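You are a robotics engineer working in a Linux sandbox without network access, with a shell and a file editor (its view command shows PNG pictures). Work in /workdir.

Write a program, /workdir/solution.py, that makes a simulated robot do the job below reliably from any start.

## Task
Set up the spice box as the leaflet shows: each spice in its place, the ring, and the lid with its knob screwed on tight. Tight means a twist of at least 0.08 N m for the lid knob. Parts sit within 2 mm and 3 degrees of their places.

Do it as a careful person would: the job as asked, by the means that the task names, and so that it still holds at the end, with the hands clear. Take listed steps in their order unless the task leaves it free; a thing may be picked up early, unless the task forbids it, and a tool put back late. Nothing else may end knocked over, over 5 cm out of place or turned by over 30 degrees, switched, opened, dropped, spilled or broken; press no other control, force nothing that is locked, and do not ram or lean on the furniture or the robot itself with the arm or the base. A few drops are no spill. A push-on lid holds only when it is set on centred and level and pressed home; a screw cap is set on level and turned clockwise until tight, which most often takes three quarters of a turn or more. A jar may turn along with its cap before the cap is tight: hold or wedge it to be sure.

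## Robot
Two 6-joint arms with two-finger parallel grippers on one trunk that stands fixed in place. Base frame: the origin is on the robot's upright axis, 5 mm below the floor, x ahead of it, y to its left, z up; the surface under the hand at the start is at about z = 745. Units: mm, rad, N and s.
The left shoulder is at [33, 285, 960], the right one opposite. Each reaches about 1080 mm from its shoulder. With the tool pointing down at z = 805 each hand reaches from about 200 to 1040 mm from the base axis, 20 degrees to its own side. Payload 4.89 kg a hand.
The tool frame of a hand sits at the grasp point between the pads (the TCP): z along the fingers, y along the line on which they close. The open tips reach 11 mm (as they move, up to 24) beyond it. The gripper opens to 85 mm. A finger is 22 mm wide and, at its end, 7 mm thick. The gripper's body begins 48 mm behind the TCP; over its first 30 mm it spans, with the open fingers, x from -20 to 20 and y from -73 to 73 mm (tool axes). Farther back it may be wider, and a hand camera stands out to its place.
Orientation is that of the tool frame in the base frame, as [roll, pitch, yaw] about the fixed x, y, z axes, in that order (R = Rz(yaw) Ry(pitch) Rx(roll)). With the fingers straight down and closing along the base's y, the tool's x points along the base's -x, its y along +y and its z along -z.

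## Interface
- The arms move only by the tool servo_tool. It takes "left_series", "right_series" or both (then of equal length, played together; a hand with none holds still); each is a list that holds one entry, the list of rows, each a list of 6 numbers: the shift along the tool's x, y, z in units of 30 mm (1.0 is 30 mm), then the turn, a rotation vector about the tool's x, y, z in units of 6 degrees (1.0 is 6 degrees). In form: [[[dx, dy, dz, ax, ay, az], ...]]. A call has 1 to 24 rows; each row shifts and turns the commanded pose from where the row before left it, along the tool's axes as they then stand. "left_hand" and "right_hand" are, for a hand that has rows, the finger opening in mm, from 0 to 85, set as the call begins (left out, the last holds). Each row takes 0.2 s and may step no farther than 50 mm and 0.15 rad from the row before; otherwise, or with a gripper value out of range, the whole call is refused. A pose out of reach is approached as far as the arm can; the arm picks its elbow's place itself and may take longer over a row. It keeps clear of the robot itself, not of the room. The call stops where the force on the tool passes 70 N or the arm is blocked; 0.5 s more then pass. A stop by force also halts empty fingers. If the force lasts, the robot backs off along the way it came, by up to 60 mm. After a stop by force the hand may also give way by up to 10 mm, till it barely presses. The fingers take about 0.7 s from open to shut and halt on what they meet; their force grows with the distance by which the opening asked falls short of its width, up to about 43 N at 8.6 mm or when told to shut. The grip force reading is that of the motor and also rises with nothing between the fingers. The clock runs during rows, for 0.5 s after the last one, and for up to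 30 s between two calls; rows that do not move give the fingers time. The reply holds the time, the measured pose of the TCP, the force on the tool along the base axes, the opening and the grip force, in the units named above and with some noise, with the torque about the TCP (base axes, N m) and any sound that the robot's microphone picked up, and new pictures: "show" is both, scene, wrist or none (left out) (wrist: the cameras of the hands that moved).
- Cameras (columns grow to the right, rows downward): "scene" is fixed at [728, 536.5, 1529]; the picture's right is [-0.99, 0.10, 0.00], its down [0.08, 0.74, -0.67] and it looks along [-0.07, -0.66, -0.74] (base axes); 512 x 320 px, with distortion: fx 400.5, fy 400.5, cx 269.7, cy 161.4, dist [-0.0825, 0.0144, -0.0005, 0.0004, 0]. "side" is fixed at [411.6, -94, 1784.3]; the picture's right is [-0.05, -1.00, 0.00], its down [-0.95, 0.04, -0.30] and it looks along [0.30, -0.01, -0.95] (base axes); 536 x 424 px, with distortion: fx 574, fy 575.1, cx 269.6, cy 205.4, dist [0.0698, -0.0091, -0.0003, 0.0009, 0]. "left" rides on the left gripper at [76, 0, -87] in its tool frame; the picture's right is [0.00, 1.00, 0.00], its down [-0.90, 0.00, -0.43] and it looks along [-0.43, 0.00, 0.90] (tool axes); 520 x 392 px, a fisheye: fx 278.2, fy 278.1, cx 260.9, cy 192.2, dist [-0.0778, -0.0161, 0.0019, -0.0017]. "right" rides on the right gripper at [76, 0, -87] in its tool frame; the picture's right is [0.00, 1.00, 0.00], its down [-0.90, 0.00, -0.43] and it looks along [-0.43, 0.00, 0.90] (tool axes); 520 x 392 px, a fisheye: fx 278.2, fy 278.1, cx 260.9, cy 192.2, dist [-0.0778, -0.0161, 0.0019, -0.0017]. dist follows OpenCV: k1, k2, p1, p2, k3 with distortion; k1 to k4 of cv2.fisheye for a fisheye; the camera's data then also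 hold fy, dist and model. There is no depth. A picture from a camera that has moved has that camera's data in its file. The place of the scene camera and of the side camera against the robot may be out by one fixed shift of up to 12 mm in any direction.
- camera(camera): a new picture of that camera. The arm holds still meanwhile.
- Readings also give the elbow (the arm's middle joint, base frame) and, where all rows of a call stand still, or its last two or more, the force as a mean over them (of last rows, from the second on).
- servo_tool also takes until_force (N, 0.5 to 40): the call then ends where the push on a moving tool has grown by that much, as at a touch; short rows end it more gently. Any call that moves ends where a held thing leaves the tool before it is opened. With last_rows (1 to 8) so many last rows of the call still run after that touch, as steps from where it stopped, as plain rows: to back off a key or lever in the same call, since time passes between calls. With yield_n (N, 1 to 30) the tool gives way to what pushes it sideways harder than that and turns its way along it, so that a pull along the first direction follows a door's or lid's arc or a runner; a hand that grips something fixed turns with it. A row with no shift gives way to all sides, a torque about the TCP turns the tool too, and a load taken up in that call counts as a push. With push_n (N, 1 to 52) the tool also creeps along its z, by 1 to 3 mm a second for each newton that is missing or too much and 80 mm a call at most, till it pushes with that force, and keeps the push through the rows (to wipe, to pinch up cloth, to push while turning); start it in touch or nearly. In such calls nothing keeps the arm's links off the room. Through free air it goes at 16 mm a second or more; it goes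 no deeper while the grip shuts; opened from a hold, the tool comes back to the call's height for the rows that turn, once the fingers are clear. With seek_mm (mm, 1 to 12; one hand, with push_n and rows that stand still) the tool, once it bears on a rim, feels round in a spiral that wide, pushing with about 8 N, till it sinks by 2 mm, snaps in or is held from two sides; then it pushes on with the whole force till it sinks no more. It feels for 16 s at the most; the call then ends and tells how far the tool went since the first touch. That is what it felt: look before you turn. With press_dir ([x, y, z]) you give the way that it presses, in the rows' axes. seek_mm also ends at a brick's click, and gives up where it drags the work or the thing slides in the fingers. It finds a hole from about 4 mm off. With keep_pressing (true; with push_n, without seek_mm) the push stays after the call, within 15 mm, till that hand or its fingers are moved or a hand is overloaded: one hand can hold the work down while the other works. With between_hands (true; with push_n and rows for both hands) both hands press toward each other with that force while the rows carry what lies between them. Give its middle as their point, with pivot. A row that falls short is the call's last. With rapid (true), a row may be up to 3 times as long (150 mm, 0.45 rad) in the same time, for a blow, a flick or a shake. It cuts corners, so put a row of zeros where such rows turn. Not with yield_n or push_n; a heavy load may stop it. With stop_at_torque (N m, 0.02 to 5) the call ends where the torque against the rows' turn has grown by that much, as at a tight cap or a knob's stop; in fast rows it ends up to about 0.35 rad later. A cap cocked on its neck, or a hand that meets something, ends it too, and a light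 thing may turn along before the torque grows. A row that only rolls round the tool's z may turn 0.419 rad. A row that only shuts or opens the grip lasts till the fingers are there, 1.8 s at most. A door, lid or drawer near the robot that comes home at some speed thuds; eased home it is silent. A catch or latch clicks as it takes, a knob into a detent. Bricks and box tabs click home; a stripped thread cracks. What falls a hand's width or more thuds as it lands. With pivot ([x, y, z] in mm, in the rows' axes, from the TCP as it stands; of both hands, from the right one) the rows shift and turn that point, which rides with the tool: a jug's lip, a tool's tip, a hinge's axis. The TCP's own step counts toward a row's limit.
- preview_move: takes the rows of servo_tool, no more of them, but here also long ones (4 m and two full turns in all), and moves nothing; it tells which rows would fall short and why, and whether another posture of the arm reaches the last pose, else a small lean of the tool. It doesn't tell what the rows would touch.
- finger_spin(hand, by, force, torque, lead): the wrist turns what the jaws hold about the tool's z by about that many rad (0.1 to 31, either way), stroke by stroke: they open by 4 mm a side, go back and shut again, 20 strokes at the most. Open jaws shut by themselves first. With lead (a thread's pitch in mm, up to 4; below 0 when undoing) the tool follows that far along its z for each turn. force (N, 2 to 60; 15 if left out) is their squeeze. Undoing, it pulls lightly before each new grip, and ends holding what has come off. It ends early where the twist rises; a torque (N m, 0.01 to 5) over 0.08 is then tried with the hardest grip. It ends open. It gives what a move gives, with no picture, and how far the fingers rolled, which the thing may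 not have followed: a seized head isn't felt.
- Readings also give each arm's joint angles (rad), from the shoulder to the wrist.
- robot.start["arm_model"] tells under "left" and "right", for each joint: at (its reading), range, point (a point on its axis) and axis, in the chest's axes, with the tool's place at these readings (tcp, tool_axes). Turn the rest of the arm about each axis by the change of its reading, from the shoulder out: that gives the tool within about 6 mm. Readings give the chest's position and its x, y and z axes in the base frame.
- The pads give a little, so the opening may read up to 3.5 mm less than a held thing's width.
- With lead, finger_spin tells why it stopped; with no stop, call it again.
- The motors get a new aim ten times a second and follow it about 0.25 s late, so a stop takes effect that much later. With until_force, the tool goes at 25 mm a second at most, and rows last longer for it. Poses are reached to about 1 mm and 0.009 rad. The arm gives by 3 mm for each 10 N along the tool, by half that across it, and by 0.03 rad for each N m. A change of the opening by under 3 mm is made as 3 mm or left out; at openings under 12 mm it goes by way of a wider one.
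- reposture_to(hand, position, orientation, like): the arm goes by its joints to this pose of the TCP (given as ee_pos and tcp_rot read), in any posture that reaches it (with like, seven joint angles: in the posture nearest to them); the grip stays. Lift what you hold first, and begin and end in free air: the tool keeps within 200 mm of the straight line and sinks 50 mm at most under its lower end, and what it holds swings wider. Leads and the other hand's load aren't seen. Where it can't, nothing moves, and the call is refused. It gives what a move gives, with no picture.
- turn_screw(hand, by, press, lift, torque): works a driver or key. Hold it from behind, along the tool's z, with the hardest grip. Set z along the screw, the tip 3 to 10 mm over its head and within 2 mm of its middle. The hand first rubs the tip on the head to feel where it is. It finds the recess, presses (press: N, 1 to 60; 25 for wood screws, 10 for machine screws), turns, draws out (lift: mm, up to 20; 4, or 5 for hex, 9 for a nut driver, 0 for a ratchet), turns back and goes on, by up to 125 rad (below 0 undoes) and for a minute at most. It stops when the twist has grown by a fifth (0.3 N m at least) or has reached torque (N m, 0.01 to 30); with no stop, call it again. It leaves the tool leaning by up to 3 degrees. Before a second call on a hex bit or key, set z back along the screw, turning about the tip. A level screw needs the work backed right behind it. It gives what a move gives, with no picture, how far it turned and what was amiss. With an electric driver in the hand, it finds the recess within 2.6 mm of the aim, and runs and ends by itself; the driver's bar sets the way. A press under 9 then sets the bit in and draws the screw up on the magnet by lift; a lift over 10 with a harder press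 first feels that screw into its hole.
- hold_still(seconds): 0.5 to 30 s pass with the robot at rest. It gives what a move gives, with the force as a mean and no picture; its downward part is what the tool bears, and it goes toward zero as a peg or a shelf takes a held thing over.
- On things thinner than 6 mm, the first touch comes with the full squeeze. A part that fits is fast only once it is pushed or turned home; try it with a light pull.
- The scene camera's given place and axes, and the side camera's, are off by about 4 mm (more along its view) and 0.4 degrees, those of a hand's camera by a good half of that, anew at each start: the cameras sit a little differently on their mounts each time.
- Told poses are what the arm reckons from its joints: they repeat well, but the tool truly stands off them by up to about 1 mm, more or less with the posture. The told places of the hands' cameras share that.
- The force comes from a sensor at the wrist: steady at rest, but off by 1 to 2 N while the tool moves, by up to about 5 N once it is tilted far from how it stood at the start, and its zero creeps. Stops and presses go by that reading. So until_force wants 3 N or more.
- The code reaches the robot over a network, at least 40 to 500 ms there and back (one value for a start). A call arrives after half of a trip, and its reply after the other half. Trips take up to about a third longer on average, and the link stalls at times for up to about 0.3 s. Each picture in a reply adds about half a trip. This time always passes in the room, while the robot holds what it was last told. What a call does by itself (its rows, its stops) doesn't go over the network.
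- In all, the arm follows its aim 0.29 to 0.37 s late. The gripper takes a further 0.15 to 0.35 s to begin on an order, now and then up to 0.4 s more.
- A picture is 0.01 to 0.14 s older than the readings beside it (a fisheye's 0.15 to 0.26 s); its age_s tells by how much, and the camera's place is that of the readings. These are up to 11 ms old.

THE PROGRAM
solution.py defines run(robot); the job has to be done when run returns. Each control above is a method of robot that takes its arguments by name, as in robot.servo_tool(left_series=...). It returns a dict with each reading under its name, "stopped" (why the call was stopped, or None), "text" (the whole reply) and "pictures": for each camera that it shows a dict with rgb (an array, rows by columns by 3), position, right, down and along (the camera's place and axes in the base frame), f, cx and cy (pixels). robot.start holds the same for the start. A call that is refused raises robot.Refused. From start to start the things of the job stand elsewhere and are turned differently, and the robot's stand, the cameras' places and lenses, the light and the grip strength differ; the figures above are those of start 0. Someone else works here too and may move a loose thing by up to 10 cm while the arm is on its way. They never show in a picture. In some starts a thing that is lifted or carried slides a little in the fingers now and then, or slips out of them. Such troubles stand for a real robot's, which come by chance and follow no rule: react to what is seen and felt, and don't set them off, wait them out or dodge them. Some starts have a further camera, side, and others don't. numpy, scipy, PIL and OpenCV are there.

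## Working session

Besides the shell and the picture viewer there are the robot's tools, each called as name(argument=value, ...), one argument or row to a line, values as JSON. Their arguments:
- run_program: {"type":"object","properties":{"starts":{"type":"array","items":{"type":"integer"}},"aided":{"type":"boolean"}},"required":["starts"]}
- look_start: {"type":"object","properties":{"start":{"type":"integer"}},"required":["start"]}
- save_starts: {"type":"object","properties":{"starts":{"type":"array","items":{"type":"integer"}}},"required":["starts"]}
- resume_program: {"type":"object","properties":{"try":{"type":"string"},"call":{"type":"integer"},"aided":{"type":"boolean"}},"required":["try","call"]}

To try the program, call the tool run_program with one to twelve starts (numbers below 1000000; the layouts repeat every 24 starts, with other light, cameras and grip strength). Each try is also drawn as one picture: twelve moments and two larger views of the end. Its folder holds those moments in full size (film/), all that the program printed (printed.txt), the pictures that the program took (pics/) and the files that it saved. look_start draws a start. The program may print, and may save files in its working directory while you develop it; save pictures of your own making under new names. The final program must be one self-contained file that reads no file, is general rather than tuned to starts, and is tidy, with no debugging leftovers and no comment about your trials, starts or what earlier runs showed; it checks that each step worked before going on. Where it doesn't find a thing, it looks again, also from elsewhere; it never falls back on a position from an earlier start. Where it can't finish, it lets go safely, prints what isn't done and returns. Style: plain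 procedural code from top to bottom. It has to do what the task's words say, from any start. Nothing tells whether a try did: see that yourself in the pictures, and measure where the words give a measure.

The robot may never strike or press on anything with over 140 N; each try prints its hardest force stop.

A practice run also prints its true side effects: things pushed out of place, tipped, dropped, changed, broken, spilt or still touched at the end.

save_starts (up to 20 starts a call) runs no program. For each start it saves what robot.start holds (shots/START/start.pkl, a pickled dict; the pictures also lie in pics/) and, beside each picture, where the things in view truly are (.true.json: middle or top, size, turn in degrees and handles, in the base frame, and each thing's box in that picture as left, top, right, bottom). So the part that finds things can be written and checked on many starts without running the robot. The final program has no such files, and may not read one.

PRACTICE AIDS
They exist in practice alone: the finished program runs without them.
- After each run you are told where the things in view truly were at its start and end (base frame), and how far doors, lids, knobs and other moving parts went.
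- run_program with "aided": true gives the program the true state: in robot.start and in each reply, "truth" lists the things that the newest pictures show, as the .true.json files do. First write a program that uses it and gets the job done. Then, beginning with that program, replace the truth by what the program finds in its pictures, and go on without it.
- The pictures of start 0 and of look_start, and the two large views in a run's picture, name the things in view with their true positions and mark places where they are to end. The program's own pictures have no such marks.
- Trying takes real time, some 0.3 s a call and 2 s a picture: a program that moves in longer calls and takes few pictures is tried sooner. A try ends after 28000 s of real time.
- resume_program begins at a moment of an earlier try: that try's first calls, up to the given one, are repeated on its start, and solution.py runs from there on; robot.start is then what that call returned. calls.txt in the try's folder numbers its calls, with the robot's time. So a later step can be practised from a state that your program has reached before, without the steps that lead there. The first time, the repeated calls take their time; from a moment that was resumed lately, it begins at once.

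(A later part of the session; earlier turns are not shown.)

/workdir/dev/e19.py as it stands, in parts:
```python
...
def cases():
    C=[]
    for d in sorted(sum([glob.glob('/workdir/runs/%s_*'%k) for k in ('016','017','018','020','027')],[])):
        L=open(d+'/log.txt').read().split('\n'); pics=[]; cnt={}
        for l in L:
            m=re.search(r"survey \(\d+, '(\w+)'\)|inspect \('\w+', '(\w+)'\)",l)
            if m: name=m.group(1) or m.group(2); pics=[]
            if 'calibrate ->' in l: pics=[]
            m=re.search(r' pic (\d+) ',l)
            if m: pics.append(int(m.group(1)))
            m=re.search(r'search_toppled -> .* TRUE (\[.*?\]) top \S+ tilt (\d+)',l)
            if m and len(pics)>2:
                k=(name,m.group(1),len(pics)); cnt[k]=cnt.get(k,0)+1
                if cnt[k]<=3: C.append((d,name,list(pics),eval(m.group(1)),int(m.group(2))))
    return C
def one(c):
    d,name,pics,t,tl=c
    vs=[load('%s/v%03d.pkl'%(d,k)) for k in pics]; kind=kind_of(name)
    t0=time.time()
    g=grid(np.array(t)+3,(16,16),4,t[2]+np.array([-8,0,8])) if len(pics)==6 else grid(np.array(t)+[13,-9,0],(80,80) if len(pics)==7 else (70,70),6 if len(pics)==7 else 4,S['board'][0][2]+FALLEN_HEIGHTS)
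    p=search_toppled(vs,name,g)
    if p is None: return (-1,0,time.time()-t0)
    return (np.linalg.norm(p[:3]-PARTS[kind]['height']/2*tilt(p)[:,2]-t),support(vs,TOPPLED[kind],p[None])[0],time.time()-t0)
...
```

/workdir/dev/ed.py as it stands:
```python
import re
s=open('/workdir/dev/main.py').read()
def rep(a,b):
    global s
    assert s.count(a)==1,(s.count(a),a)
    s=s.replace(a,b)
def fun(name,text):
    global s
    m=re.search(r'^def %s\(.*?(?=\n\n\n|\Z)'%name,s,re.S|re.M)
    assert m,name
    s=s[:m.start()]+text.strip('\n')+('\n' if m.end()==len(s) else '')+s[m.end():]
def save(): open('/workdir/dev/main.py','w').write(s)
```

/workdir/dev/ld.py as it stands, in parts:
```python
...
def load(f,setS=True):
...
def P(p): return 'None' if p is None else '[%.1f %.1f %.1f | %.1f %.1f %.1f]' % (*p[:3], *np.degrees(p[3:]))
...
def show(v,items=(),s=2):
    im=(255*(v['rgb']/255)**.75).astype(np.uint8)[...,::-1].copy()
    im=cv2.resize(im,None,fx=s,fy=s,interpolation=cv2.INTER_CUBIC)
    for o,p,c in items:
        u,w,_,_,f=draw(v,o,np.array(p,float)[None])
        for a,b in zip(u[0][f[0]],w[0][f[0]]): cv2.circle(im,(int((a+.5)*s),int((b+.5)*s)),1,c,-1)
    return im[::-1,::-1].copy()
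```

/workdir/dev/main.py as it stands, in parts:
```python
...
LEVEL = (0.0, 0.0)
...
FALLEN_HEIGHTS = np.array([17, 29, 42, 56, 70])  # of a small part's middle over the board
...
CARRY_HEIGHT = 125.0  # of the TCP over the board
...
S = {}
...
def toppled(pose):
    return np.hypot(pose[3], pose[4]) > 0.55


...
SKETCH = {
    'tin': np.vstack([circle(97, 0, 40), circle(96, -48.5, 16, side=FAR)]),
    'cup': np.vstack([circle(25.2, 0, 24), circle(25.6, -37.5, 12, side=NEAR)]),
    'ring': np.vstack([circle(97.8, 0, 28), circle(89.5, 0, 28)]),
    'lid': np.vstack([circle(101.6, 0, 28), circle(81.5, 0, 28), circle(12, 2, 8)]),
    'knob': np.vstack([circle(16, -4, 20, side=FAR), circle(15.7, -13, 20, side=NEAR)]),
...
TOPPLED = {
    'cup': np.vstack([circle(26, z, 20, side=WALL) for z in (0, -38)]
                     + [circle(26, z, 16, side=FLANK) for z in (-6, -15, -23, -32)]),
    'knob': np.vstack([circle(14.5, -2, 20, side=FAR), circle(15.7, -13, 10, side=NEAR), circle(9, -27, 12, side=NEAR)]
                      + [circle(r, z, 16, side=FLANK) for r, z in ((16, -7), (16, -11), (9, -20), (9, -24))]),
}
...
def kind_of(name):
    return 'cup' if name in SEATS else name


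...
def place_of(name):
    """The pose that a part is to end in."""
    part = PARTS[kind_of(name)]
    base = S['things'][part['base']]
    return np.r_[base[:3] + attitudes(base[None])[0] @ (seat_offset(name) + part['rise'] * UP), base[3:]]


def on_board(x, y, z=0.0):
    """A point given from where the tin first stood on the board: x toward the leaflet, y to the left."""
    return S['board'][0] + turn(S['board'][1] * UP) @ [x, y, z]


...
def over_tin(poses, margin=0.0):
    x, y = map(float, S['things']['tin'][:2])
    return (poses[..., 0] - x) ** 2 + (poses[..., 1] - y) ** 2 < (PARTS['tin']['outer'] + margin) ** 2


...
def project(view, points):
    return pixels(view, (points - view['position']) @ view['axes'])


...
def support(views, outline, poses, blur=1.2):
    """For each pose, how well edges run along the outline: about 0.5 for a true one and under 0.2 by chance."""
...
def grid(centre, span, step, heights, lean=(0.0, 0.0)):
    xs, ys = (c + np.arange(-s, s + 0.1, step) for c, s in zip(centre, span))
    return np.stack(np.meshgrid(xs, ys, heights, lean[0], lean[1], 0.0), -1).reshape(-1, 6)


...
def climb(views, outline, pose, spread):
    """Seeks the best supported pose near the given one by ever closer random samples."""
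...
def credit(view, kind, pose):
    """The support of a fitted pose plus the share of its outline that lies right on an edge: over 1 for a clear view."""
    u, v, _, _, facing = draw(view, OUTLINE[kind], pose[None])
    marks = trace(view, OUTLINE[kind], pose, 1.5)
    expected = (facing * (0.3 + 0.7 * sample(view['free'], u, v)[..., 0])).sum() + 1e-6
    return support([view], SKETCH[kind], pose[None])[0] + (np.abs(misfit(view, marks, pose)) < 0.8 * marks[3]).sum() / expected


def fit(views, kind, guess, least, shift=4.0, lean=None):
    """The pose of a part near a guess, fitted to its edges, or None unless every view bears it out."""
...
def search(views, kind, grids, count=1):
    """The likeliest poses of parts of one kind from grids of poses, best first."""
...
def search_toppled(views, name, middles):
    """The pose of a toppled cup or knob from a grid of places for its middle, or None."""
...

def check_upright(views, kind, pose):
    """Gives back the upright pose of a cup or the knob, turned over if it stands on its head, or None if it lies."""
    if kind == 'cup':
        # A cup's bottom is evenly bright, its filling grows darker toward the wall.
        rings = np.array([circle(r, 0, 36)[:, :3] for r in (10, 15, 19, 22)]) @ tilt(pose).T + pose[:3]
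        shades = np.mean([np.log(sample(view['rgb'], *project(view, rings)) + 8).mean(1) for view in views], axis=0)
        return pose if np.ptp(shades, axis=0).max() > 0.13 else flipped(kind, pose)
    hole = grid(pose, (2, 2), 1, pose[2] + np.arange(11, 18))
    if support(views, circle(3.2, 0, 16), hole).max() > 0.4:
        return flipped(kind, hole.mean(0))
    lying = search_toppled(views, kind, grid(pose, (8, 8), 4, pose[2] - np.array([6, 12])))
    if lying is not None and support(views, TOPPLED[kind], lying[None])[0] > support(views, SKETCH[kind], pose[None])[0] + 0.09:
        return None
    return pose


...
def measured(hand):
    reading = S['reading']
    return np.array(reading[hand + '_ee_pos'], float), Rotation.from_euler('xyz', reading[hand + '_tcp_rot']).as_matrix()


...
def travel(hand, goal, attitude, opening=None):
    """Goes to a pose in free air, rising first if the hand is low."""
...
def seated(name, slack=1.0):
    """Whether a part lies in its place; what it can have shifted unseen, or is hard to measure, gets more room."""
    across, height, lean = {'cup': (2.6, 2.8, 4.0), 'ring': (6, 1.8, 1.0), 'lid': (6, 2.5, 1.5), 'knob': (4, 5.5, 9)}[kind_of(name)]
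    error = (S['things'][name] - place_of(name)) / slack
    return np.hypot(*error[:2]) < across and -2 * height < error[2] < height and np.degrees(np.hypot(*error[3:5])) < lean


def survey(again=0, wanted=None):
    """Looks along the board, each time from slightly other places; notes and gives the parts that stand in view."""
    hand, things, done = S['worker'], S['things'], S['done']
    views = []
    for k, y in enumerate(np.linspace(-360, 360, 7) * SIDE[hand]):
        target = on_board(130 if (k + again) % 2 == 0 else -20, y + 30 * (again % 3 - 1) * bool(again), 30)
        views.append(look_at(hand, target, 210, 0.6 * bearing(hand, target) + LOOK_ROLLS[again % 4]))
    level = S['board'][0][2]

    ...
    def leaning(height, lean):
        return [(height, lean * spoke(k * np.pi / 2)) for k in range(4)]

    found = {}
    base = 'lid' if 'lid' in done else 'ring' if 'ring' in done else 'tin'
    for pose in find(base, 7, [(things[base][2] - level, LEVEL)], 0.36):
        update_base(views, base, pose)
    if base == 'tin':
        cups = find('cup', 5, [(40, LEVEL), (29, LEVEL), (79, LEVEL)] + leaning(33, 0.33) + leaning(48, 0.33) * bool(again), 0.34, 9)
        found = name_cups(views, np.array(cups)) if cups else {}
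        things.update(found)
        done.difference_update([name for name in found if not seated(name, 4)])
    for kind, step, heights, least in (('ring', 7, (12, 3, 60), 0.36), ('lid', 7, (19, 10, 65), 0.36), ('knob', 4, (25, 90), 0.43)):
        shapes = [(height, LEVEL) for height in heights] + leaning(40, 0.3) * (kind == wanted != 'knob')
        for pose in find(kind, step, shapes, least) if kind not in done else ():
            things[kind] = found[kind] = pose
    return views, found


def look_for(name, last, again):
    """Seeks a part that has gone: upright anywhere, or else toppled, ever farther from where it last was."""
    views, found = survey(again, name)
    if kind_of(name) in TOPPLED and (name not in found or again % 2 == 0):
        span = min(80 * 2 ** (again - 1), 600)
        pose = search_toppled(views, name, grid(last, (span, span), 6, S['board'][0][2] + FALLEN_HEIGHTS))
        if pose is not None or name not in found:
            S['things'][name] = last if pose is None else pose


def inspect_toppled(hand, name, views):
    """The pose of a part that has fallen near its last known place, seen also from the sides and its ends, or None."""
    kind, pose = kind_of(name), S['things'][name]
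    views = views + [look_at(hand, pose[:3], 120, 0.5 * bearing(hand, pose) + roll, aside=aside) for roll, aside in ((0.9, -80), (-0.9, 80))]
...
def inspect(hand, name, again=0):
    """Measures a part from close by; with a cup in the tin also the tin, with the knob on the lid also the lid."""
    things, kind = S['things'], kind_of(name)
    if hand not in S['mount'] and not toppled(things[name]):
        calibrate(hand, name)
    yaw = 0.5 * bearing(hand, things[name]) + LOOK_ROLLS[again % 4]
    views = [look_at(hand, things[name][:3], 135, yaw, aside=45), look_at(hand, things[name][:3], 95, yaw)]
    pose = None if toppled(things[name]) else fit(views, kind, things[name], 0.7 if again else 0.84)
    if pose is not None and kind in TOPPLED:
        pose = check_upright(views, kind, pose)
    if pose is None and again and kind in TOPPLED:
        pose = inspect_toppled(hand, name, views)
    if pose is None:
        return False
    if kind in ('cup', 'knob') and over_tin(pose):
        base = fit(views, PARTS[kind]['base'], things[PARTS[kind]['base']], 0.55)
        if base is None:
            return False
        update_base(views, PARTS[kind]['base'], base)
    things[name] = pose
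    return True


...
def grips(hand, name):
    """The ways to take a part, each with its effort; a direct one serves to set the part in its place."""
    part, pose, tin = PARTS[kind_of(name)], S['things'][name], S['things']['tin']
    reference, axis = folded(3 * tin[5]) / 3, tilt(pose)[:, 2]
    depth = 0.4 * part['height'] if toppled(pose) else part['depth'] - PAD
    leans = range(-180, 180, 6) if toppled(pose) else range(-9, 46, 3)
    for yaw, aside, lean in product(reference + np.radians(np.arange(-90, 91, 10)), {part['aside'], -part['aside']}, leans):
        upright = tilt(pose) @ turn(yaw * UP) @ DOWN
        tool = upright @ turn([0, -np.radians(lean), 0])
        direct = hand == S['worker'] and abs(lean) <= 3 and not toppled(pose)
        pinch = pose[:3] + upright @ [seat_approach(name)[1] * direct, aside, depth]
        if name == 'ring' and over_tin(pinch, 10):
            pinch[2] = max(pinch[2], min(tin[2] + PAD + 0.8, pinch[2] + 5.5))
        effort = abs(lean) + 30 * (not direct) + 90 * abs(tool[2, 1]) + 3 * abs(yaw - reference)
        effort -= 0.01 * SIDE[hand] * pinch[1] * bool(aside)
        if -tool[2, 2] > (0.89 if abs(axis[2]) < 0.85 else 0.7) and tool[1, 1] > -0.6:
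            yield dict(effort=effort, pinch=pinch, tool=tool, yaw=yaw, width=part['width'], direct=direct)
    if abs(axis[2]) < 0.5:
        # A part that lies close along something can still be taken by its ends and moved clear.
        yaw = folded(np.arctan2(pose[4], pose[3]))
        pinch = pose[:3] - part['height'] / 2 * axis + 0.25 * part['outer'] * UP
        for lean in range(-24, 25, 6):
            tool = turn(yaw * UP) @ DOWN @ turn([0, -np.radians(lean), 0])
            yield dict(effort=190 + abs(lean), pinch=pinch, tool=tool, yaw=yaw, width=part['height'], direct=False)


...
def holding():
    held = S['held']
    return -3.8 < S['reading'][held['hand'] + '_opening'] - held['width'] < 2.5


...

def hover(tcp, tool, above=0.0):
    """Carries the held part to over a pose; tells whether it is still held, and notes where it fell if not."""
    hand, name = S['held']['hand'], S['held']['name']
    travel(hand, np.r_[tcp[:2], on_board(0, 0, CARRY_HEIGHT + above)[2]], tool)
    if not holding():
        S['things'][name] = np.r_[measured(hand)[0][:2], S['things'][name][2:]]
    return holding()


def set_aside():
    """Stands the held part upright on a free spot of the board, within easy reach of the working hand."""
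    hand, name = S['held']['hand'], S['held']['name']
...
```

View /workdir/dev/a.png

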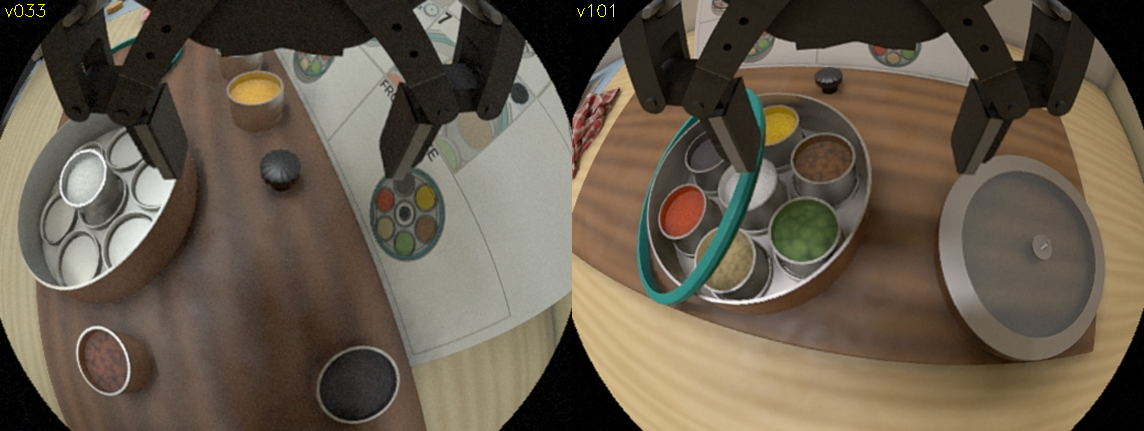

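```bash
cd /workdir/dev && python - <<'E'
from ld import *
ims=[]
vs=[load('/workdir/runs/030_start86/v%03d.pkl'%k) for k in (29,30)]
g=S['things']['salt']
c=climb(vs,SKETCH['cup'],g,np.array([4,4,4,.12,.12,0]))
q=fit(vs,'cup',g,0)
t=np.r_[657.4,-105.5,807,np.radians([13.7,10,0])]
q2=fit(vs,'cup',t,0,1.0,0.02)
for p in (g,c,q,q2):
    print(P(p),np.array([credit(v,'cup',p) for v in vs]),support(vs,SKETCH['cup'],p[None]),support(vs,SKETCH['cup'],p[None],2.5))
    col=[]
    for v in vs:
        im=show(v,[(SKETCH['cup'],p,(0,0,255))],2); u,w=project(v,t[:3]); u=im.shape[1]-int(u*2); w=im.shape[0]-int(w*2)
        col.append(im[w-110:w+130,u-130:u+130])
    ims.append(np.vstack(col))
cv2.imwrite('a.png',np.hstack(ims))
E
```

```text
[658.6 -106.0 804.8 | 13.3 9.3 0.0] [0.63 0.89] [0.41] [0.27]
[658.6 -106.3 805.4 | 13.5 10.5 0.0] [0.61 0.83] [0.42] [0.28]
[658.5 -105.8 807.9 | 14.1 13.2 0.0] [0.66 0.93] [0.35] [0.26]
[658.6 -105.8 807.5 | 13.8 13.0 0.0] [0.65 0.95] [0.36] [0.26]
```

View /workdir/dev/a.png

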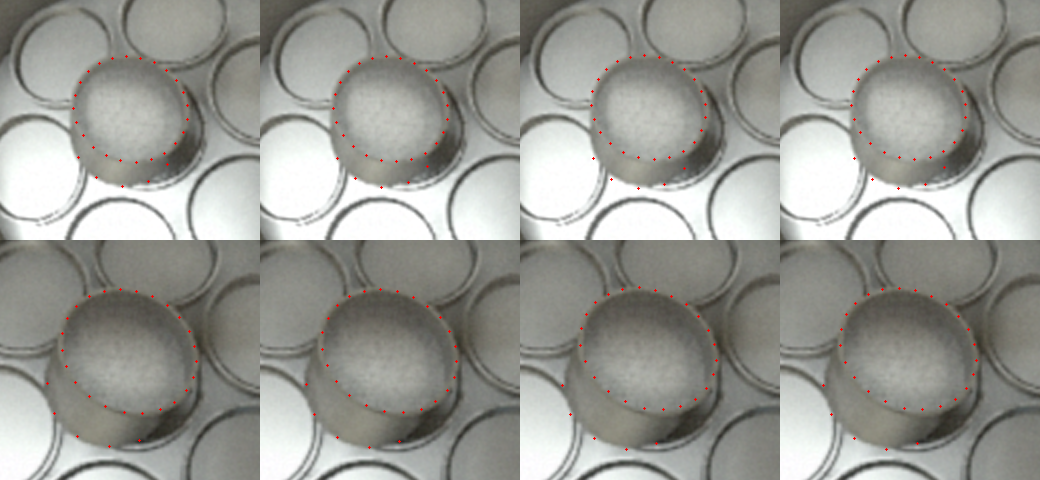

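```bash
cd /workdir/dev && python - <<'E'
from ed import *
rep("0.7 if again else 0.84","0.58 if again % 2 else 0.84")
rep("return np.hypot(pose[3], pose[4]) > 0.55","return np.hypot(pose[3], pose[4]) > 0.6")
rep("abs(axis[2]) < 0.85","abs(axis[2]) < 0.82")
rep("seated(name, 4)","seated(name, 6)")
rep('''        shapes = [(height, LEVEL) for height in heights] + leaning(40, 0.3) * (kind == wanted != 'knob')
        for pose in find(kind, step, shapes, least) if kind not in done else ():''','''        for pose in find(kind, step, [(height, LEVEL) for height in heights], least) if kind not in done else ():''')
rep("def survey(again=0, wanted=None):","def survey(again=0):")
rep('''def check_upright(''','''def search_propped(views, kind):
    """The pose of the ring or the lid where it leans on the tin, or None."""
    tin, grids = S['things']['tin'], []
    for lean in np.arange(0.1, 0.55, 0.08):
        poses = grid(tin, (190, 190), 7, tin[2] + np.arange(-22, 20, 8))
        heading = np.arctan2(poses[:, 1] - tin[1], poses[:, 0] - tin[0])
        poses[:, 3:5] = lean * np.c_[-np.sin(heading), np.cos(heading)]
        grids.append(poses)
    return next((pose for pose in search(views, kind, grids) if support(views, SKETCH[kind], pose[None])[0] > 0.3), None)


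def check_upright(''')
fun('look_for','''
def look_for(name, last, again):
    """Seeks a part that has gone: upright anywhere, else propped on the tin, or toppled ever farther from where it was."""
    kind, things = kind_of(name), S['things']
    views, found = survey(again)
    pose = None
    if kind not in TOPPLED and name not in found:
        pose = search_propped(views, kind)
    elif kind in TOPPLED and (name not in found or again % 2 == 0):
        span = min(80 * 2 ** (again - 1), 600)
        pose = search_toppled(views, name, grid(last, (span, span), 6, S['board'][0][2] + FALLEN_HEIGHTS))
    things[name] = found.get(name, last) if pose is None else pose
''')
fun('hover','''
def hover(tcp, tool, above=0.0):
    """Carries the held part to over a pose; tells whether it is still held, and notes where it fell if not."""
    hand, name = S['held']['hand'], S['held']['name']
    travel(hand, np.r_[tcp[:2], on_board(0, 0, CARRY_HEIGHT + above)[2]], tool)
    if not holding():
        tcp, tool = measured(hand)
        spot = tcp + tool @ S['held']['offset']
        S['things'][name] = np.r_[spot[:2], (place_of(name) if over_tin(spot) else S['things'][name])[2:]]
    return holding()
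''')
save()
from ld import *
import time,re,glob
for d in sorted(glob.glob('/workdir/runs/0[123][06780]_*')):
    if not glob.glob(d+'/log.txt'): continue
    for l in open(d+'/log.txt'):
        m=re.search(r' pic (\d+) ',l)
        if m: n=int(m.group(1))
        m=re.search(r'DROP (ring|lid) .*TRUE (\[.*\]) top \S+ tilt (\d+)',l)
        if m and int(m.group(3))>2:
            vs=[load('%s/v%03d.pkl'%(d,k)) for k in range(n+1,n+8)]; kind=m.group(1); level=S['board'][0][2]
            a=search(vs,kind,[grid(on_board(60,0),(300,480),7,[level+h]) for h in {'ring':(12,3,60),'lid':(19,10,65)}[kind]])[0]
            t=time.time(); p=search_propped(vs,kind)
            print(d[-11:],kind,m.group(2),m.group(3),'level %.2f'%support(vs,SKETCH[kind],a[None])[0],P(p),'' if p is None else '%.2f'%support(vs,SKETCH[kind],p[None])[0],'%.0fs'%(time.time()-t))
E
```

```text
016_start50 ring [693.0, -135.0, 784.0] 18 level 0.27 [692.7 -133.6 789.4 | -16.9 4.4 0.0] 0.51 4s
016_start50 lid [612.0, -449.0, 796.0] 18 level 0.29 [611.4 -449.8 798.2 | 17.7 -4.6 0.0] 0.71 5s
016_start50 lid [620.0, -419.0, 799.0] 19 level 0.20 [619.5 -419.5 801.1 | 18.7 -5.0 0.0] 0.68 4s
017_start54 ring [647.0, 47.0, 781.0] 17 level 0.28 [645.8 48.6 784.9 | -15.8 -1.5 0.0] 0.53 4s
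017_start54 ring [649.0, -21.0, 787.0] 21 level 0.28 [648.2 -18.6 791.7 | -19.8 -2.4 0.0] 0.51 4s
017_start54 lid [639.0, -306.0, 795.0] 18 level 0.23 [638.4 -306.4 796.1 | 17.8 -2.5 0.0] 0.69 5s
017_start54 lid [657.0, -179.0, 816.0] 11 level 0.57 [656.8 -178.6 818.2 | 11.3 -1.6 0.0] 0.65 5s
018_start49 ring [718.0, -47.0, 791.0] 26 level 0.26 [718.3 -45.1 795.7 | -24.7 5.8 0.0] 0.48 4s
018_start49 lid [673.0, -241.0, 795.0] 20 level 0.22 [673.1 -241.2 796.2 | 19.6 -4.4 0.0] 0.70 5s
018_start49 lid [693.0, -154.0, 813.0] 11 level 0.62 [692.8 -154.3 814.7 | 10.5 -2.3 0.0] 0.72 4s
020_start60 ring [710.0, -45.0, 792.0] 19 level 0.27 [710.0 -43.8 796.7 | -17.9 3.1 0.0] 0.49 4s
020_start60 lid [651.0, -354.0, 803.0] 18 level 0.22 [651.3 -355.1 805.4 | 17.9 -3.7 0.0] 0.69 5s
020_start61 ring [671.0, 94.0, 792.0] 20 level 0.27 [669.9 95.2 797.1 | -19.3 -3.8 0.0] 0.51 4s
020_start61 lid [719.0, -168.0, 803.0] 19 level 0.20 [719.1 -169.7 804.6 | 19.0 3.5 0.0] 0.68 5s
020_start62 ring [648.0, 76.0, 792.0] 17 level 0.26 [647.6 77.9 797.5 | -15.8 -0.8 0.0] 0.53 4s
020_start63 ring [690.0, -22.0, 789.0] 20 level 0.27 [690.0 -20.4 794.6 | -19.7 0.7 0.0] 0.48 5s
020_start63 lid [676.0, -328.0, 796.0] 17 level 0.23 [676.0 -327.6 798.8 | 16.8 -0.6 0.0] 0.69 5s
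020_start65 ring [683.0, -28.0, 790.0] 19 level 0.30 [682.8 -25.8 794.7 | -17.1 -4.2 0.0] 0.52 4s
027_start78 ring [652.0, -8.0, 786.0] 20 level 0.28 [651.6 -6.2 790.9 | -18.9 -1.9 0.0] 0.49 4s
027_start78 lid [637.0, -329.0, 793.0] 17 level 0.37 [637.5 -329.0 795.7 | 16.5 -2.1 0.0] 0.68 4s
027_start79 lid [631.0, -322.0, 802.0] 17 level 0.21 [630.3 -323.0 802.7 | 17.5 -4.0 0.0] 0.70 5s
027_start80 ring [718.0, -11.0, 778.0] 18 level 0.25 [717.2 -9.3 782.4 | -17.6 -1.3 0.0] 0.43 4s
027_start80 lid [736.0, -282.0, 795.0] 21 level 0.19 [736.5 -282.9 796.4 | 21.0 0.6 0.0] 0.56 5s
027_start81 ring [661.0, -123.0, 777.0] 18 level 0.29 [660.3 -120.9 781.9 | -17.3 -1.4 0.0] 0.52 5s
027_start82 ring [666.0, 72.0, 785.0] 18 level 0.28 [665.7 74.1 789.2 | -16.8 -1.7 0.0] 0.51 5s
027_start82 lid [678.0, -273.0, 796.0] 17 level 0.35 [677.7 -273.5 797.8 | 16.8 0.2 0.0] 0.71 6s
027_start83 lid [609.0, -356.0, 802.0] 18 level 0.24 [609.1 -356.4 802.3 | 18.5 -3.0 0.0] 0.71 6s
030_start84 ring [689.0, -171.0, 814.0] 6 level 0.44 None  5s
030_start84 lid [684.0, -195.0, 824.0] 6 level 0.71 [684.6 -195.5 826.1 | 6.4 -0.4 0.0] 0.72 5s
030_start85 ring [693.0, -19.0, 810.0] 5 level 0.43 [692.9 -19.3 815.5 | 4.8 -0.6 0.0] 0.43 6s
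030_start85 lid [699.0, -53.0, 823.0] 9 level 0.52 [699.3 -53.3 826.1 | 8.7 1.7 0.0] 0.63 5s
030_start86 ring [657.0, -104.0, 813.0] 4 level 0.49 [658.6 -104.6 817.4 | 4.2 -1.4 0.0] 0.49 4s
030_start86 lid [661.0, -124.0, 828.0] 8 level 0.68 [662.6 -124.5 830.5 | 8.5 1.5 0.0] 0.69 5s
030_start87 lid [682.0, -189.0, 818.0] 11 level 0.63 [682.8 -189.6 820.8 | 10.9 -0.4 0.0] 0.64 5s
030_start88 ring [656.0, -80.0, 803.0] 28 level 0.24 [654.7 -77.6 807.4 | -26.1 -9.1 0.0] 0.47 5s
```

```bash
cd /workdir; cp dev/main.py dev/main_v8.py; wc dev/main.py; sed -n 1,360p dev/main.py
```

```text
 1045  7104 51572 dev/main.py
"""Sets up the spice box: the cups in their seats, then the ring, the lid and the knob, screwed tight.

Lengths are in mm. The pose of a part is six numbers: the middle of its top, its lean as a
rotation vector about x and y, and its turn about the vertical.
"""
from itertools import product

import cv2
import numpy as np
from scipy.ndimage import gaussian_filter1d
from scipy.optimize import least_squares, linear_sum_assignment
from scipy.spatial.transform import Rotation

UP = np.array([0.0, 0.0, 1.0])
DOWN = np.diag([-1.0, 1.0, -1.0])
LEVEL = (0.0, 0.0)
STILL = [0.0] * 6
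SIDE = {'left': 1, 'right': -1}

# The leaflet's steps. A seat's angle is counted from the far side of the tin toward the robot's left.
SEATS = {'salt': None, 'chilli': 120, 'mustard': 60, 'turmeric': 0, 'clove': -60, 'cardamom': -120, 'coriander': 180}
STEPS = [*SEATS, 'ring', 'lid', 'knob']
SEAT_RADIUS = 64.0

# Log colours of the spices against their common mean: brightness, red over green, blue over green.
SPICE_COLOURS = np.array([[0.75, -0.21, 0.34], [-0.14, 0.71, 0.20], [-0.59, -0.13, 0.36], [0.14, 0.06, -0.81],
                          [-0.33, 0.13, 0.11], [0.03, -0.48, -0.22], [0.15, -0.08, 0.01]])
COLOUR_SPREAD = np.array([0.15, 0.08, 0.22])

# Shape (outer, inner, height) and likely lean of each kind of part. Grip: width, depth of the fingertips
# under the top, distance from the middle, spare opening for the approach, opening for letting go.
# Place: the part it goes on, how far over that part's top, and how much higher it may be let go.
PARTS = {
    'tin': dict(outer=98.0, inner=95.5, height=52.0, lean=0.004),
    'cup': dict(outer=26.0, inner=0.0, height=38.0, lean=0.12, width=52.0, depth=17.0, aside=0.0,
                spares=(20, 14, 8), release=58, base='tin', rise=-10.0, early=7.5),
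    'ring': dict(outer=98.0, inner=89.5, height=12.0, lean=0.03, width=8.5, depth=9.0, aside=93.7,
                 spares=(15.5, 9.5), release=18, base='tin', rise=5.0, early=9.5),
    'lid': dict(outer=101.5, inner=0.0, height=19.0, lean=0.03, width=6.0, depth=-3.5, aside=0.0,
                spares=(18,), release=24, base='ring', rise=3.0, early=5.0),
    'knob': dict(outer=16.0, inner=0.0, height=27.0, lean=0.0, width=31.5, depth=18.0, aside=0.0,
                 spares=(22.5, 12.5), release=44, base='lid', rise=31.7, early=4.0),
}
PAD = 7.0  # from the fingertips back to where they pinch
FALLEN_HEIGHTS = np.array([17, 29, 42, 56, 70])  # of a small part's middle over the board
LOOK_ROLLS = (0.0, 0.0, 1.5, -1.5)  # turns of the hand for one look after the other, to see behind the tin
CARRY_HEIGHT = 125.0  # of the TCP over the board
TIGHT = 0.125  # N m, well over what is asked, to be clear of the sensor's noise

# Where a point of an outline shows: all round, on the near or the far side as seen from over the top,
# where its wall faces the camera, or where its wall is seen edge-on.
ALL, NEAR, FAR, WALL, FLANK = 0, 1, -1, 2, 3

# Colour weights under which the inside of an edge is the brighter side.
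STEEL = np.array([-0.2, 0.2, 1.0])
TEAL = np.array([-1.0, 0.6, 0.4])
BLACK = np.array([-1.0, 0.0, 0.6])
LIT = np.array([0.5, 0.5, 0.5])

S = {}


# ---- Geometry ----

def turn(vector):
    return Rotation.from_rotvec(vector).as_matrix()


def spoke(angle):
    return np.array([np.cos(angle), np.sin(angle), 0.0])


def tilt(pose):
    return turn([pose[3], pose[4], 0.0])


def toppled(pose):
    return np.hypot(pose[3], pose[4]) > 0.6


def attitudes(poses):
    zero = np.zeros(len(poses))
    return turn(np.c_[poses[:, 3:5], zero]) @ turn(np.c_[zero, zero, poses[:, 5]])


def folded(angle):
    """The direction of a line, within a quarter turn of zero."""
    return (angle + np.pi / 2) % np.pi - np.pi / 2


def swing(start, end):
    """The rotation vector of the shortest turn from one unit vector to another."""
    axis = np.cross(start, end)
    return axis * np.arctan2(np.linalg.norm(axis), np.dot(start, end)) / (np.linalg.norm(axis) + 1e-12)


def circle(radius, height, count, tint=LIT, side=ALL, centre=(0.0, 0.0)):
    """Outline points: place, outward direction, where they show, and tint."""
    a = (np.arange(count) + 0.5) * 2 * np.pi / count
    out = np.c_[np.cos(a), np.sin(a), 0 * a]
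    return np.c_[radius * out + [*centre, height], out, np.full(count, side), np.tile(tint, (count, 1))].astype(np.float32)


# Sparse outlines for finding upright and toppled parts, and dense ones for measuring.
SKETCH = {
    'tin': np.vstack([circle(97, 0, 40), circle(96, -48.5, 16, side=FAR)]),
    'cup': np.vstack([circle(25.2, 0, 24), circle(25.6, -37.5, 12, side=NEAR)]),
    'ring': np.vstack([circle(97.8, 0, 28), circle(89.5, 0, 28)]),
    'lid': np.vstack([circle(101.6, 0, 28), circle(81.5, 0, 28), circle(12, 2, 8)]),
    'knob': np.vstack([circle(16, -4, 20, side=FAR), circle(15.7, -13, 20, side=NEAR)]),
}
TOPPLED = {
    'cup': np.vstack([circle(26, z, 20, side=WALL) for z in (0, -38)]
                     + [circle(26, z, 16, side=FLANK) for z in (-6, -15, -23, -32)]),
    'knob': np.vstack([circle(14.5, -2, 20, side=FAR), circle(15.7, -13, 10, side=NEAR), circle(9, -27, 12, side=NEAR)]
                      + [circle(r, z, 16, side=FLANK) for r, z in ((16, -7), (16, -11), (9, -20), (9, -24))]),
}
OUTLINE = {
    'tin': np.vstack([circle(98.1, 0, 120, STEEL), circle(95.7, 0, 120, -STEEL)]),
    'cup': np.vstack([circle(26.2, 0, 60, STEEL), circle(24.0, 0, 60, -STEEL)]),
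    'ring': np.vstack([circle(97.8, 0, 100, TEAL, FAR), circle(89.5, 0, 100, -TEAL, NEAR),
                       circle(97.8, 0, 100, LIT, NEAR), circle(89.5, 0, 100, -LIT, FAR)]),
    'lid': np.vstack([circle(101.6, 0, 100, STEEL), circle(81.5, 0, 100, -STEEL), circle(12.1, 2, 32, STEEL)]),
    'knob': np.vstack([circle(16.2, -4, 60, BLACK, FAR), circle(15.9, -13, 60, BLACK, NEAR)]),
}


def kind_of(name):
    return 'cup' if name in SEATS else name


def flipped(kind, pose):
    """The pose of a part that fills the same room with its ends swapped."""
    axis = tilt(pose)[:, 2]
    return np.r_[pose[:3] - PARTS[kind]['height'] * axis, swing(UP, [1e-3, 0, 0] - axis)]


def seat_offset(name):
    return np.zeros(3) if SEATS.get(name) is None else SEAT_RADIUS * spoke(np.radians(SEATS[name]))


def place_of(name):
    """The pose that a part is to end in."""
    part = PARTS[kind_of(name)]
    base = S['things'][part['base']]
    return np.r_[base[:3] + attitudes(base[None])[0] @ (seat_offset(name) + part['rise'] * UP), base[3:]]


def on_board(x, y, z=0.0):
    """A point given from where the tin first stood on the board: x toward the leaflet, y to the left."""
    return S['board'][0] + turn(S['board'][1] * UP) @ [x, y, z]


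def board_coordinates(points):
    return ((points - S['board'][0]) @ turn(S['board'][1] * UP)).T


def over_tin(poses, margin=0.0):
    x, y = map(float, S['things']['tin'][:2])
    return (poses[..., 0] - x) ** 2 + (poses[..., 1] - y) ** 2 < (PARTS['tin']['outer'] + margin) ** 2


def tip_reach(opening):
    """How far the fingertips stand out beyond the TCP."""
    return np.sqrt(57.5 ** 2 - (opening / 2 - 5.7) ** 2) - 33


def bearing(hand, point):
    return np.arctan2(point[1] - 420 * SIDE[hand], point[0] - 60)


def reachable(hand, tcp, tool):
    wrist = tcp - 242 * tool[:, 2] - [60, 420 * SIDE[hand], 960]
    out = np.sqrt(max(wrist[0] ** 2 + wrist[1] ** 2 - 134 ** 2, 1.0))
    lean = np.arctan2(tool[:, 2] @ spoke(np.arctan2(wrist[1], wrist[0])), -tool[2, 2])
    return np.hypot(out - 100 * np.cos(lean), wrist[2] - 100 * np.sin(lean)) < 797


def gripper_points(tcp, tool, opening):
    """The corners of the fingers, their links, the camera and the wrist."""
    t, y = tip_reach(opening), opening / 2
    corners = [(11, y, t), (0, y, t), (11, y + 8, t), (8, y + 13, t - 2), (0, y + 13, t - 2), (8, y + 15, t - 25),
               (20, y + 18, t - 38), (14, y + 38, t - 44), (20, y, t - 49)]
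    points = [(a * x, b * y, z) for x, y, z in corners for a in (1, -1) for b in (1, -1)]
    points += [(x, y, z) for x, z in ((60, -62), (100, -70)) for y in (-25, 0, 25)]
    points += [(x, y, z) for x in (-45, 45) for y in (-45, 45) for z in (-130, -290)]
    return tcp + np.array(points) @ tool.T


def leaflet_gap(points):
    """How far each point keeps from the leaflet, which leans on its stand behind the board."""
    x, y, z = board_coordinates(points)
    return np.max([0.89 * (217 + 0.5 * z - x), np.abs(y) - 210, z - 270], axis=0)


def clearance(points, name, middle):
    """How far the points keep from the leaflet and all parts but the named one, whose middle is given."""
    gap = leaflet_gap(points).min()
    for other, pose in S['things'].items():
        if other != name:
            part = PARTS[kind_of(other)]
            r = np.hypot(*(points[:, :2] - pose[:2]).T)
            inside = np.hypot(*(middle[:2] - pose[:2])) < part['inner']
            beside = part['inner'] - r if inside else r - part['outer']
            gap = min(gap, np.maximum(beside, points[:, 2] - pose[2]).min())
    return gap


def possible(poses, name):
    """Those poses of a cup or the knob that are by the board and not in the air, the floor, the leaflet or another cup."""
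    part, axes = PARTS[kind_of(name)], attitudes(poses)[:, :, 2]
    middles = poses[:, :3] - part['height'] / 2 * axes
    x, y, z = board_coordinates(middles)
    lowest = z - part['height'] / 2 * np.abs(axes[:, 2]) - part['outer'] * np.hypot(axes[:, 0], axes[:, 1])
    free = (np.abs(x - 60) < 240) & (np.abs(y) < 430) & (lowest > np.where(over_tin(middles), -4, -19))
    over_lid = np.linalg.norm((poses - S['things'].get('lid', np.inf))[:, :2], axis=1) < PARTS['lid']['outer']
    free &= over_tin(middles, 10) | (axes[:, 2] > 0.95) | (lowest < 12 + PARTS['lid']['height'] * over_lid)
    for cup in set(SEATS) & set(S['things']) - {name} if name in STEPS else ():
        free &= np.linalg.norm(middles - S['things'][cup][:3] + 19 * UP, axis=1) > 33
    return poses[free & (leaflet_gap(middles) > 12)]


# ---- Pictures ----

def pixels(view, q):
    """Picture coordinates of points that are given in the camera's axes."""
    r = np.hypot(q[..., 0], q[..., 1]) + 1e-6
    t = np.minimum(np.arctan2(r, q[..., 2]), 1.4)
    t2, k = t * t, view['dist']
    s = t * (1 + t2 * (k[0] + t2 * (k[1] + t2 * (k[2] + t2 * k[3])))) / r
    return view['f'] * s * q[..., 0] + view['cx'], view['fy'] * s * q[..., 1] + view['cy']


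def project(view, points):
    return pixels(view, (points - view['position']) @ view['axes'])


def sample(image, u, v):
    flat = np.zeros((2, -(-u.size // 1024) * 1024), np.float32)
    flat[0, :u.size], flat[1, :u.size] = u.ravel(), v.ravel()
    out = cv2.remap(image, flat[0].reshape(-1, 1024), flat[1].reshape(-1, 1024), cv2.INTER_LINEAR)
    return out.reshape(flat.shape[1], -1)[:u.size].reshape(*u.shape, -1)


def blank(view, points):
    """Marks what lies behind a body as not in free view."""
    hull = cv2.convexHull(np.stack(project(view, points), -1).round().astype(np.int32))
    cv2.fillConvexPoly(view['free'], hull, 0)
    view['edges'].clear()


def blank_part(view, kind, pose):
    part = PARTS[kind]
    radii = (part['outer'], 81.5 if kind == 'lid' else part['inner'])
    rings = np.array([circle(r, z, 24)[:, :3] for r in radii for z in (0, -part['height'])]) @ tilt(pose).T + pose[:3]
    for k in range(24):
        blank(view, rings[:, [k - 1, k]].reshape(-1, 3))


def remounted(view, mount):
    """The view with the camera shifted and turned on its mount, in the tool's axes."""
    return dict(view, position=view['position'] + view['tool'] @ mount[:3], axes=turn(view['tool'] @ mount[3:]) @ view['axes'])


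def make_view(picture, tcp, tool, opening, mount):
    """A hand camera's picture with its lens, its place and a mask of what the gripper hides."""
    u, _, v = np.linalg.svd(np.array([picture['right'], picture['down'], picture['along']], float).T)
    view = {key: float(picture[key]) for key in ('f', 'fy', 'cx', 'cy')}
    view.update(dist=[float(k) for k in picture['dist']], rgb=np.asarray(picture['rgb'], np.float32),
                position=np.array(picture['position'], float), axes=u @ v, tool=tool, edges={})
    view = remounted(view, mount)
    rows, columns = np.indices(view['rgb'].shape[:2])
    view['free'] = (np.hypot(columns - view['cx'], rows - view['cy']) < 0.93 * view['f']).astype(np.uint8)
    t, y = tip_reach(opening), opening / 2
    blocks = [(11, [(y - 1, t), (y + 8, t), (y + 8, t - 38), (y - 1, t - 38)]),
              (8, [(y + 6, t - 1), (y + 13, t - 2), (y + 16, t - 38), (y + 6, t - 38)]),
              (20, [(y + 1, t - 49), (y + 8, t - 38), (y + 18, t - 38), (y + 20, t - 48), (20, -90), (6, -90)]),
              (14, [(y + 12, t - 38), (y + 38, t - 44), (y + 40, t - 54), (y / 4 + 62, -85), (20, -90)]),
              (20, [(0, -48), (22, -48), (40, -80), (0, -80)])]
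    for half, profile in blocks:
        corners = np.array(profile, float)
        corners = np.vstack([corners + (np.roll(corners, -1, 0) - corners) * k / 4 for k in range(4)])
        for side in (1, -1):
            blank(view, tcp + np.array([[x, side * a, b] for x in (-half, half) for a, b in corners]) @ tool.T)
    return view


def edge_field(view, blur):
    """For each pixel the direction of its edge as a doubled angle, scaled by local contrast, and the mask."""
    if blur not in view['edges']:
        free = cv2.erode(view['free'], np.ones((7, 7), np.uint8), borderValue=0).astype(np.float32)
        image = cv2.GaussianBlur(np.log(view['rgb'] + 25), (0, 0), 0.7)
        grey = image.mean(2, keepdims=True)
        image = np.dstack([grey, cv2.GaussianBlur(image - grey, (0, 0), 0.8)])
        gx, gy = cv2.Scharr(image, -1, 1, 0) / 32, cv2.Scharr(image, -1, 0, 1) / 32
        size = np.sqrt((gx * gx + gy * gy).sum(2)) + 1e-6
        scale = free / (size * (cv2.GaussianBlur(size, (0, 0), 4) + 0.006))
        field = np.dstack([(gx * gx - gy * gy).sum(2) * scale, 2 * (gx * gy).sum(2) * scale])
        grain = cv2.GaussianBlur(field, (0, 0), 8)
        view['edges'][blur] = np.dstack([cv2.GaussianBlur(field, (0, 0), blur) - grain, free])
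    return view['edges'][blur]


def behind_wall(view, q):
    """Which points, given in the camera's axes, the tin's wall hides, inside it or outside."""
    top = float(S['things']['lid' if 'lid' in S['done'] else 'tin'][2])
    camera, rays = np.float32(view['position']), q.reshape(-1, 3) @ np.float32(view['axes'].T)
    crossings = camera + rays * np.minimum((top - camera[2]) / rays[:, 2:], 1)
    return (over_tin(crossings, 3) != over_tin(camera + rays)).reshape(q.shape[:-1])


def draw(view, outline, poses):
    """The pixels and outward normals of an outline at each pose, and which points face the camera."""
    same = np.ptp(poses[:, 3:], axis=0).max() == 0
    basis = (attitudes(poses[:1] if same else poses).transpose(0, 2, 1) @ view['axes']).astype(np.float32)
    origin = ((poses[:, None, :3] - view['position']) @ view['axes']).astype(np.float32)
    side = outline[:, 6]
    along = np.where(side[:, None] == FLANK, np.float32(UP), outline[:, [4, 3, 5]] * np.float32([-1, 1, 0]))
    q = outline[:, :3] @ basis + origin
    u, v = pixels(view, q)
    u2, v2 = pixels(view, q + 0.2 * along @ basis)
    length = np.hypot(u2 - u, v2 - v) + 1e-9
    distance = np.linalg.norm(origin, axis=2)
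    steep = -(origin * basis[:, None, 2]).sum(2) / distance
    away = (q * (outline[:, 3:6] @ basis)).sum(2) / distance
    facing = np.select([side == FLANK, side == WALL], [away ** 2 < 0.038 * (1 - steep ** 2), away < 0], away * steep * side <= 0)
    facing &= ~behind_wall(view, q) if FLANK in side else steep > 0.42
    return u, v, (v - v2) / length, (u2 - u) / length, facing


def support(views, outline, poses, blur=1.2):
    """For each pose, how well edges run along the outline: about 0.5 for a true one and under 0.2 by chance."""
    total, shown = np.zeros(len(poses)), np.zeros(len(poses))
    for view in views:
        u, v, nu, nv, facing = draw(view, outline, poses)
        field = sample(edge_field(view, blur), u, v)
        seen = facing & (field[..., 2] > 0.99)
        total += (np.tanh(field[..., 0] * (nu * nu - nv * nv) + field[..., 1] * 2 * nu * nv) * seen).sum(1)
        shown += seen.sum(1)
    return total / (shown + np.select([outline[:, 6] == ALL, outline[:, 6] == FLANK], [0.5, 0.06], 0.25).sum())


def grid(centre, span, step, heights, lean=(0.0, 0.0)):
    xs, ys = (c + np.arange(-s, s + 0.1, step) for c, s in zip(centre, span))
    return np.stack(np.meshgrid(xs, ys, heights, lean[0], lean[1], 0.0), -1).reshape(-1, 6)


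def peaks(views, outline, poses, blur, count, apart):
    """The best supported poses that lie apart from each other."""
    score = np.zeros(len(poses))
    for i in range(0, len(poses), 4000):
        score[i:i + 4000] = support(views, outline, poses[i:i + 4000], blur)
    found = []
    while len(found) < count and score.max(initial=0) > 0:
        found.append(poses[score.argmax()])
        score[np.hypot(*(poses[:, :2] - found[-1][:2]).T) < apart] = 0
    return found


def climb(views, outline, pose, spread):
```

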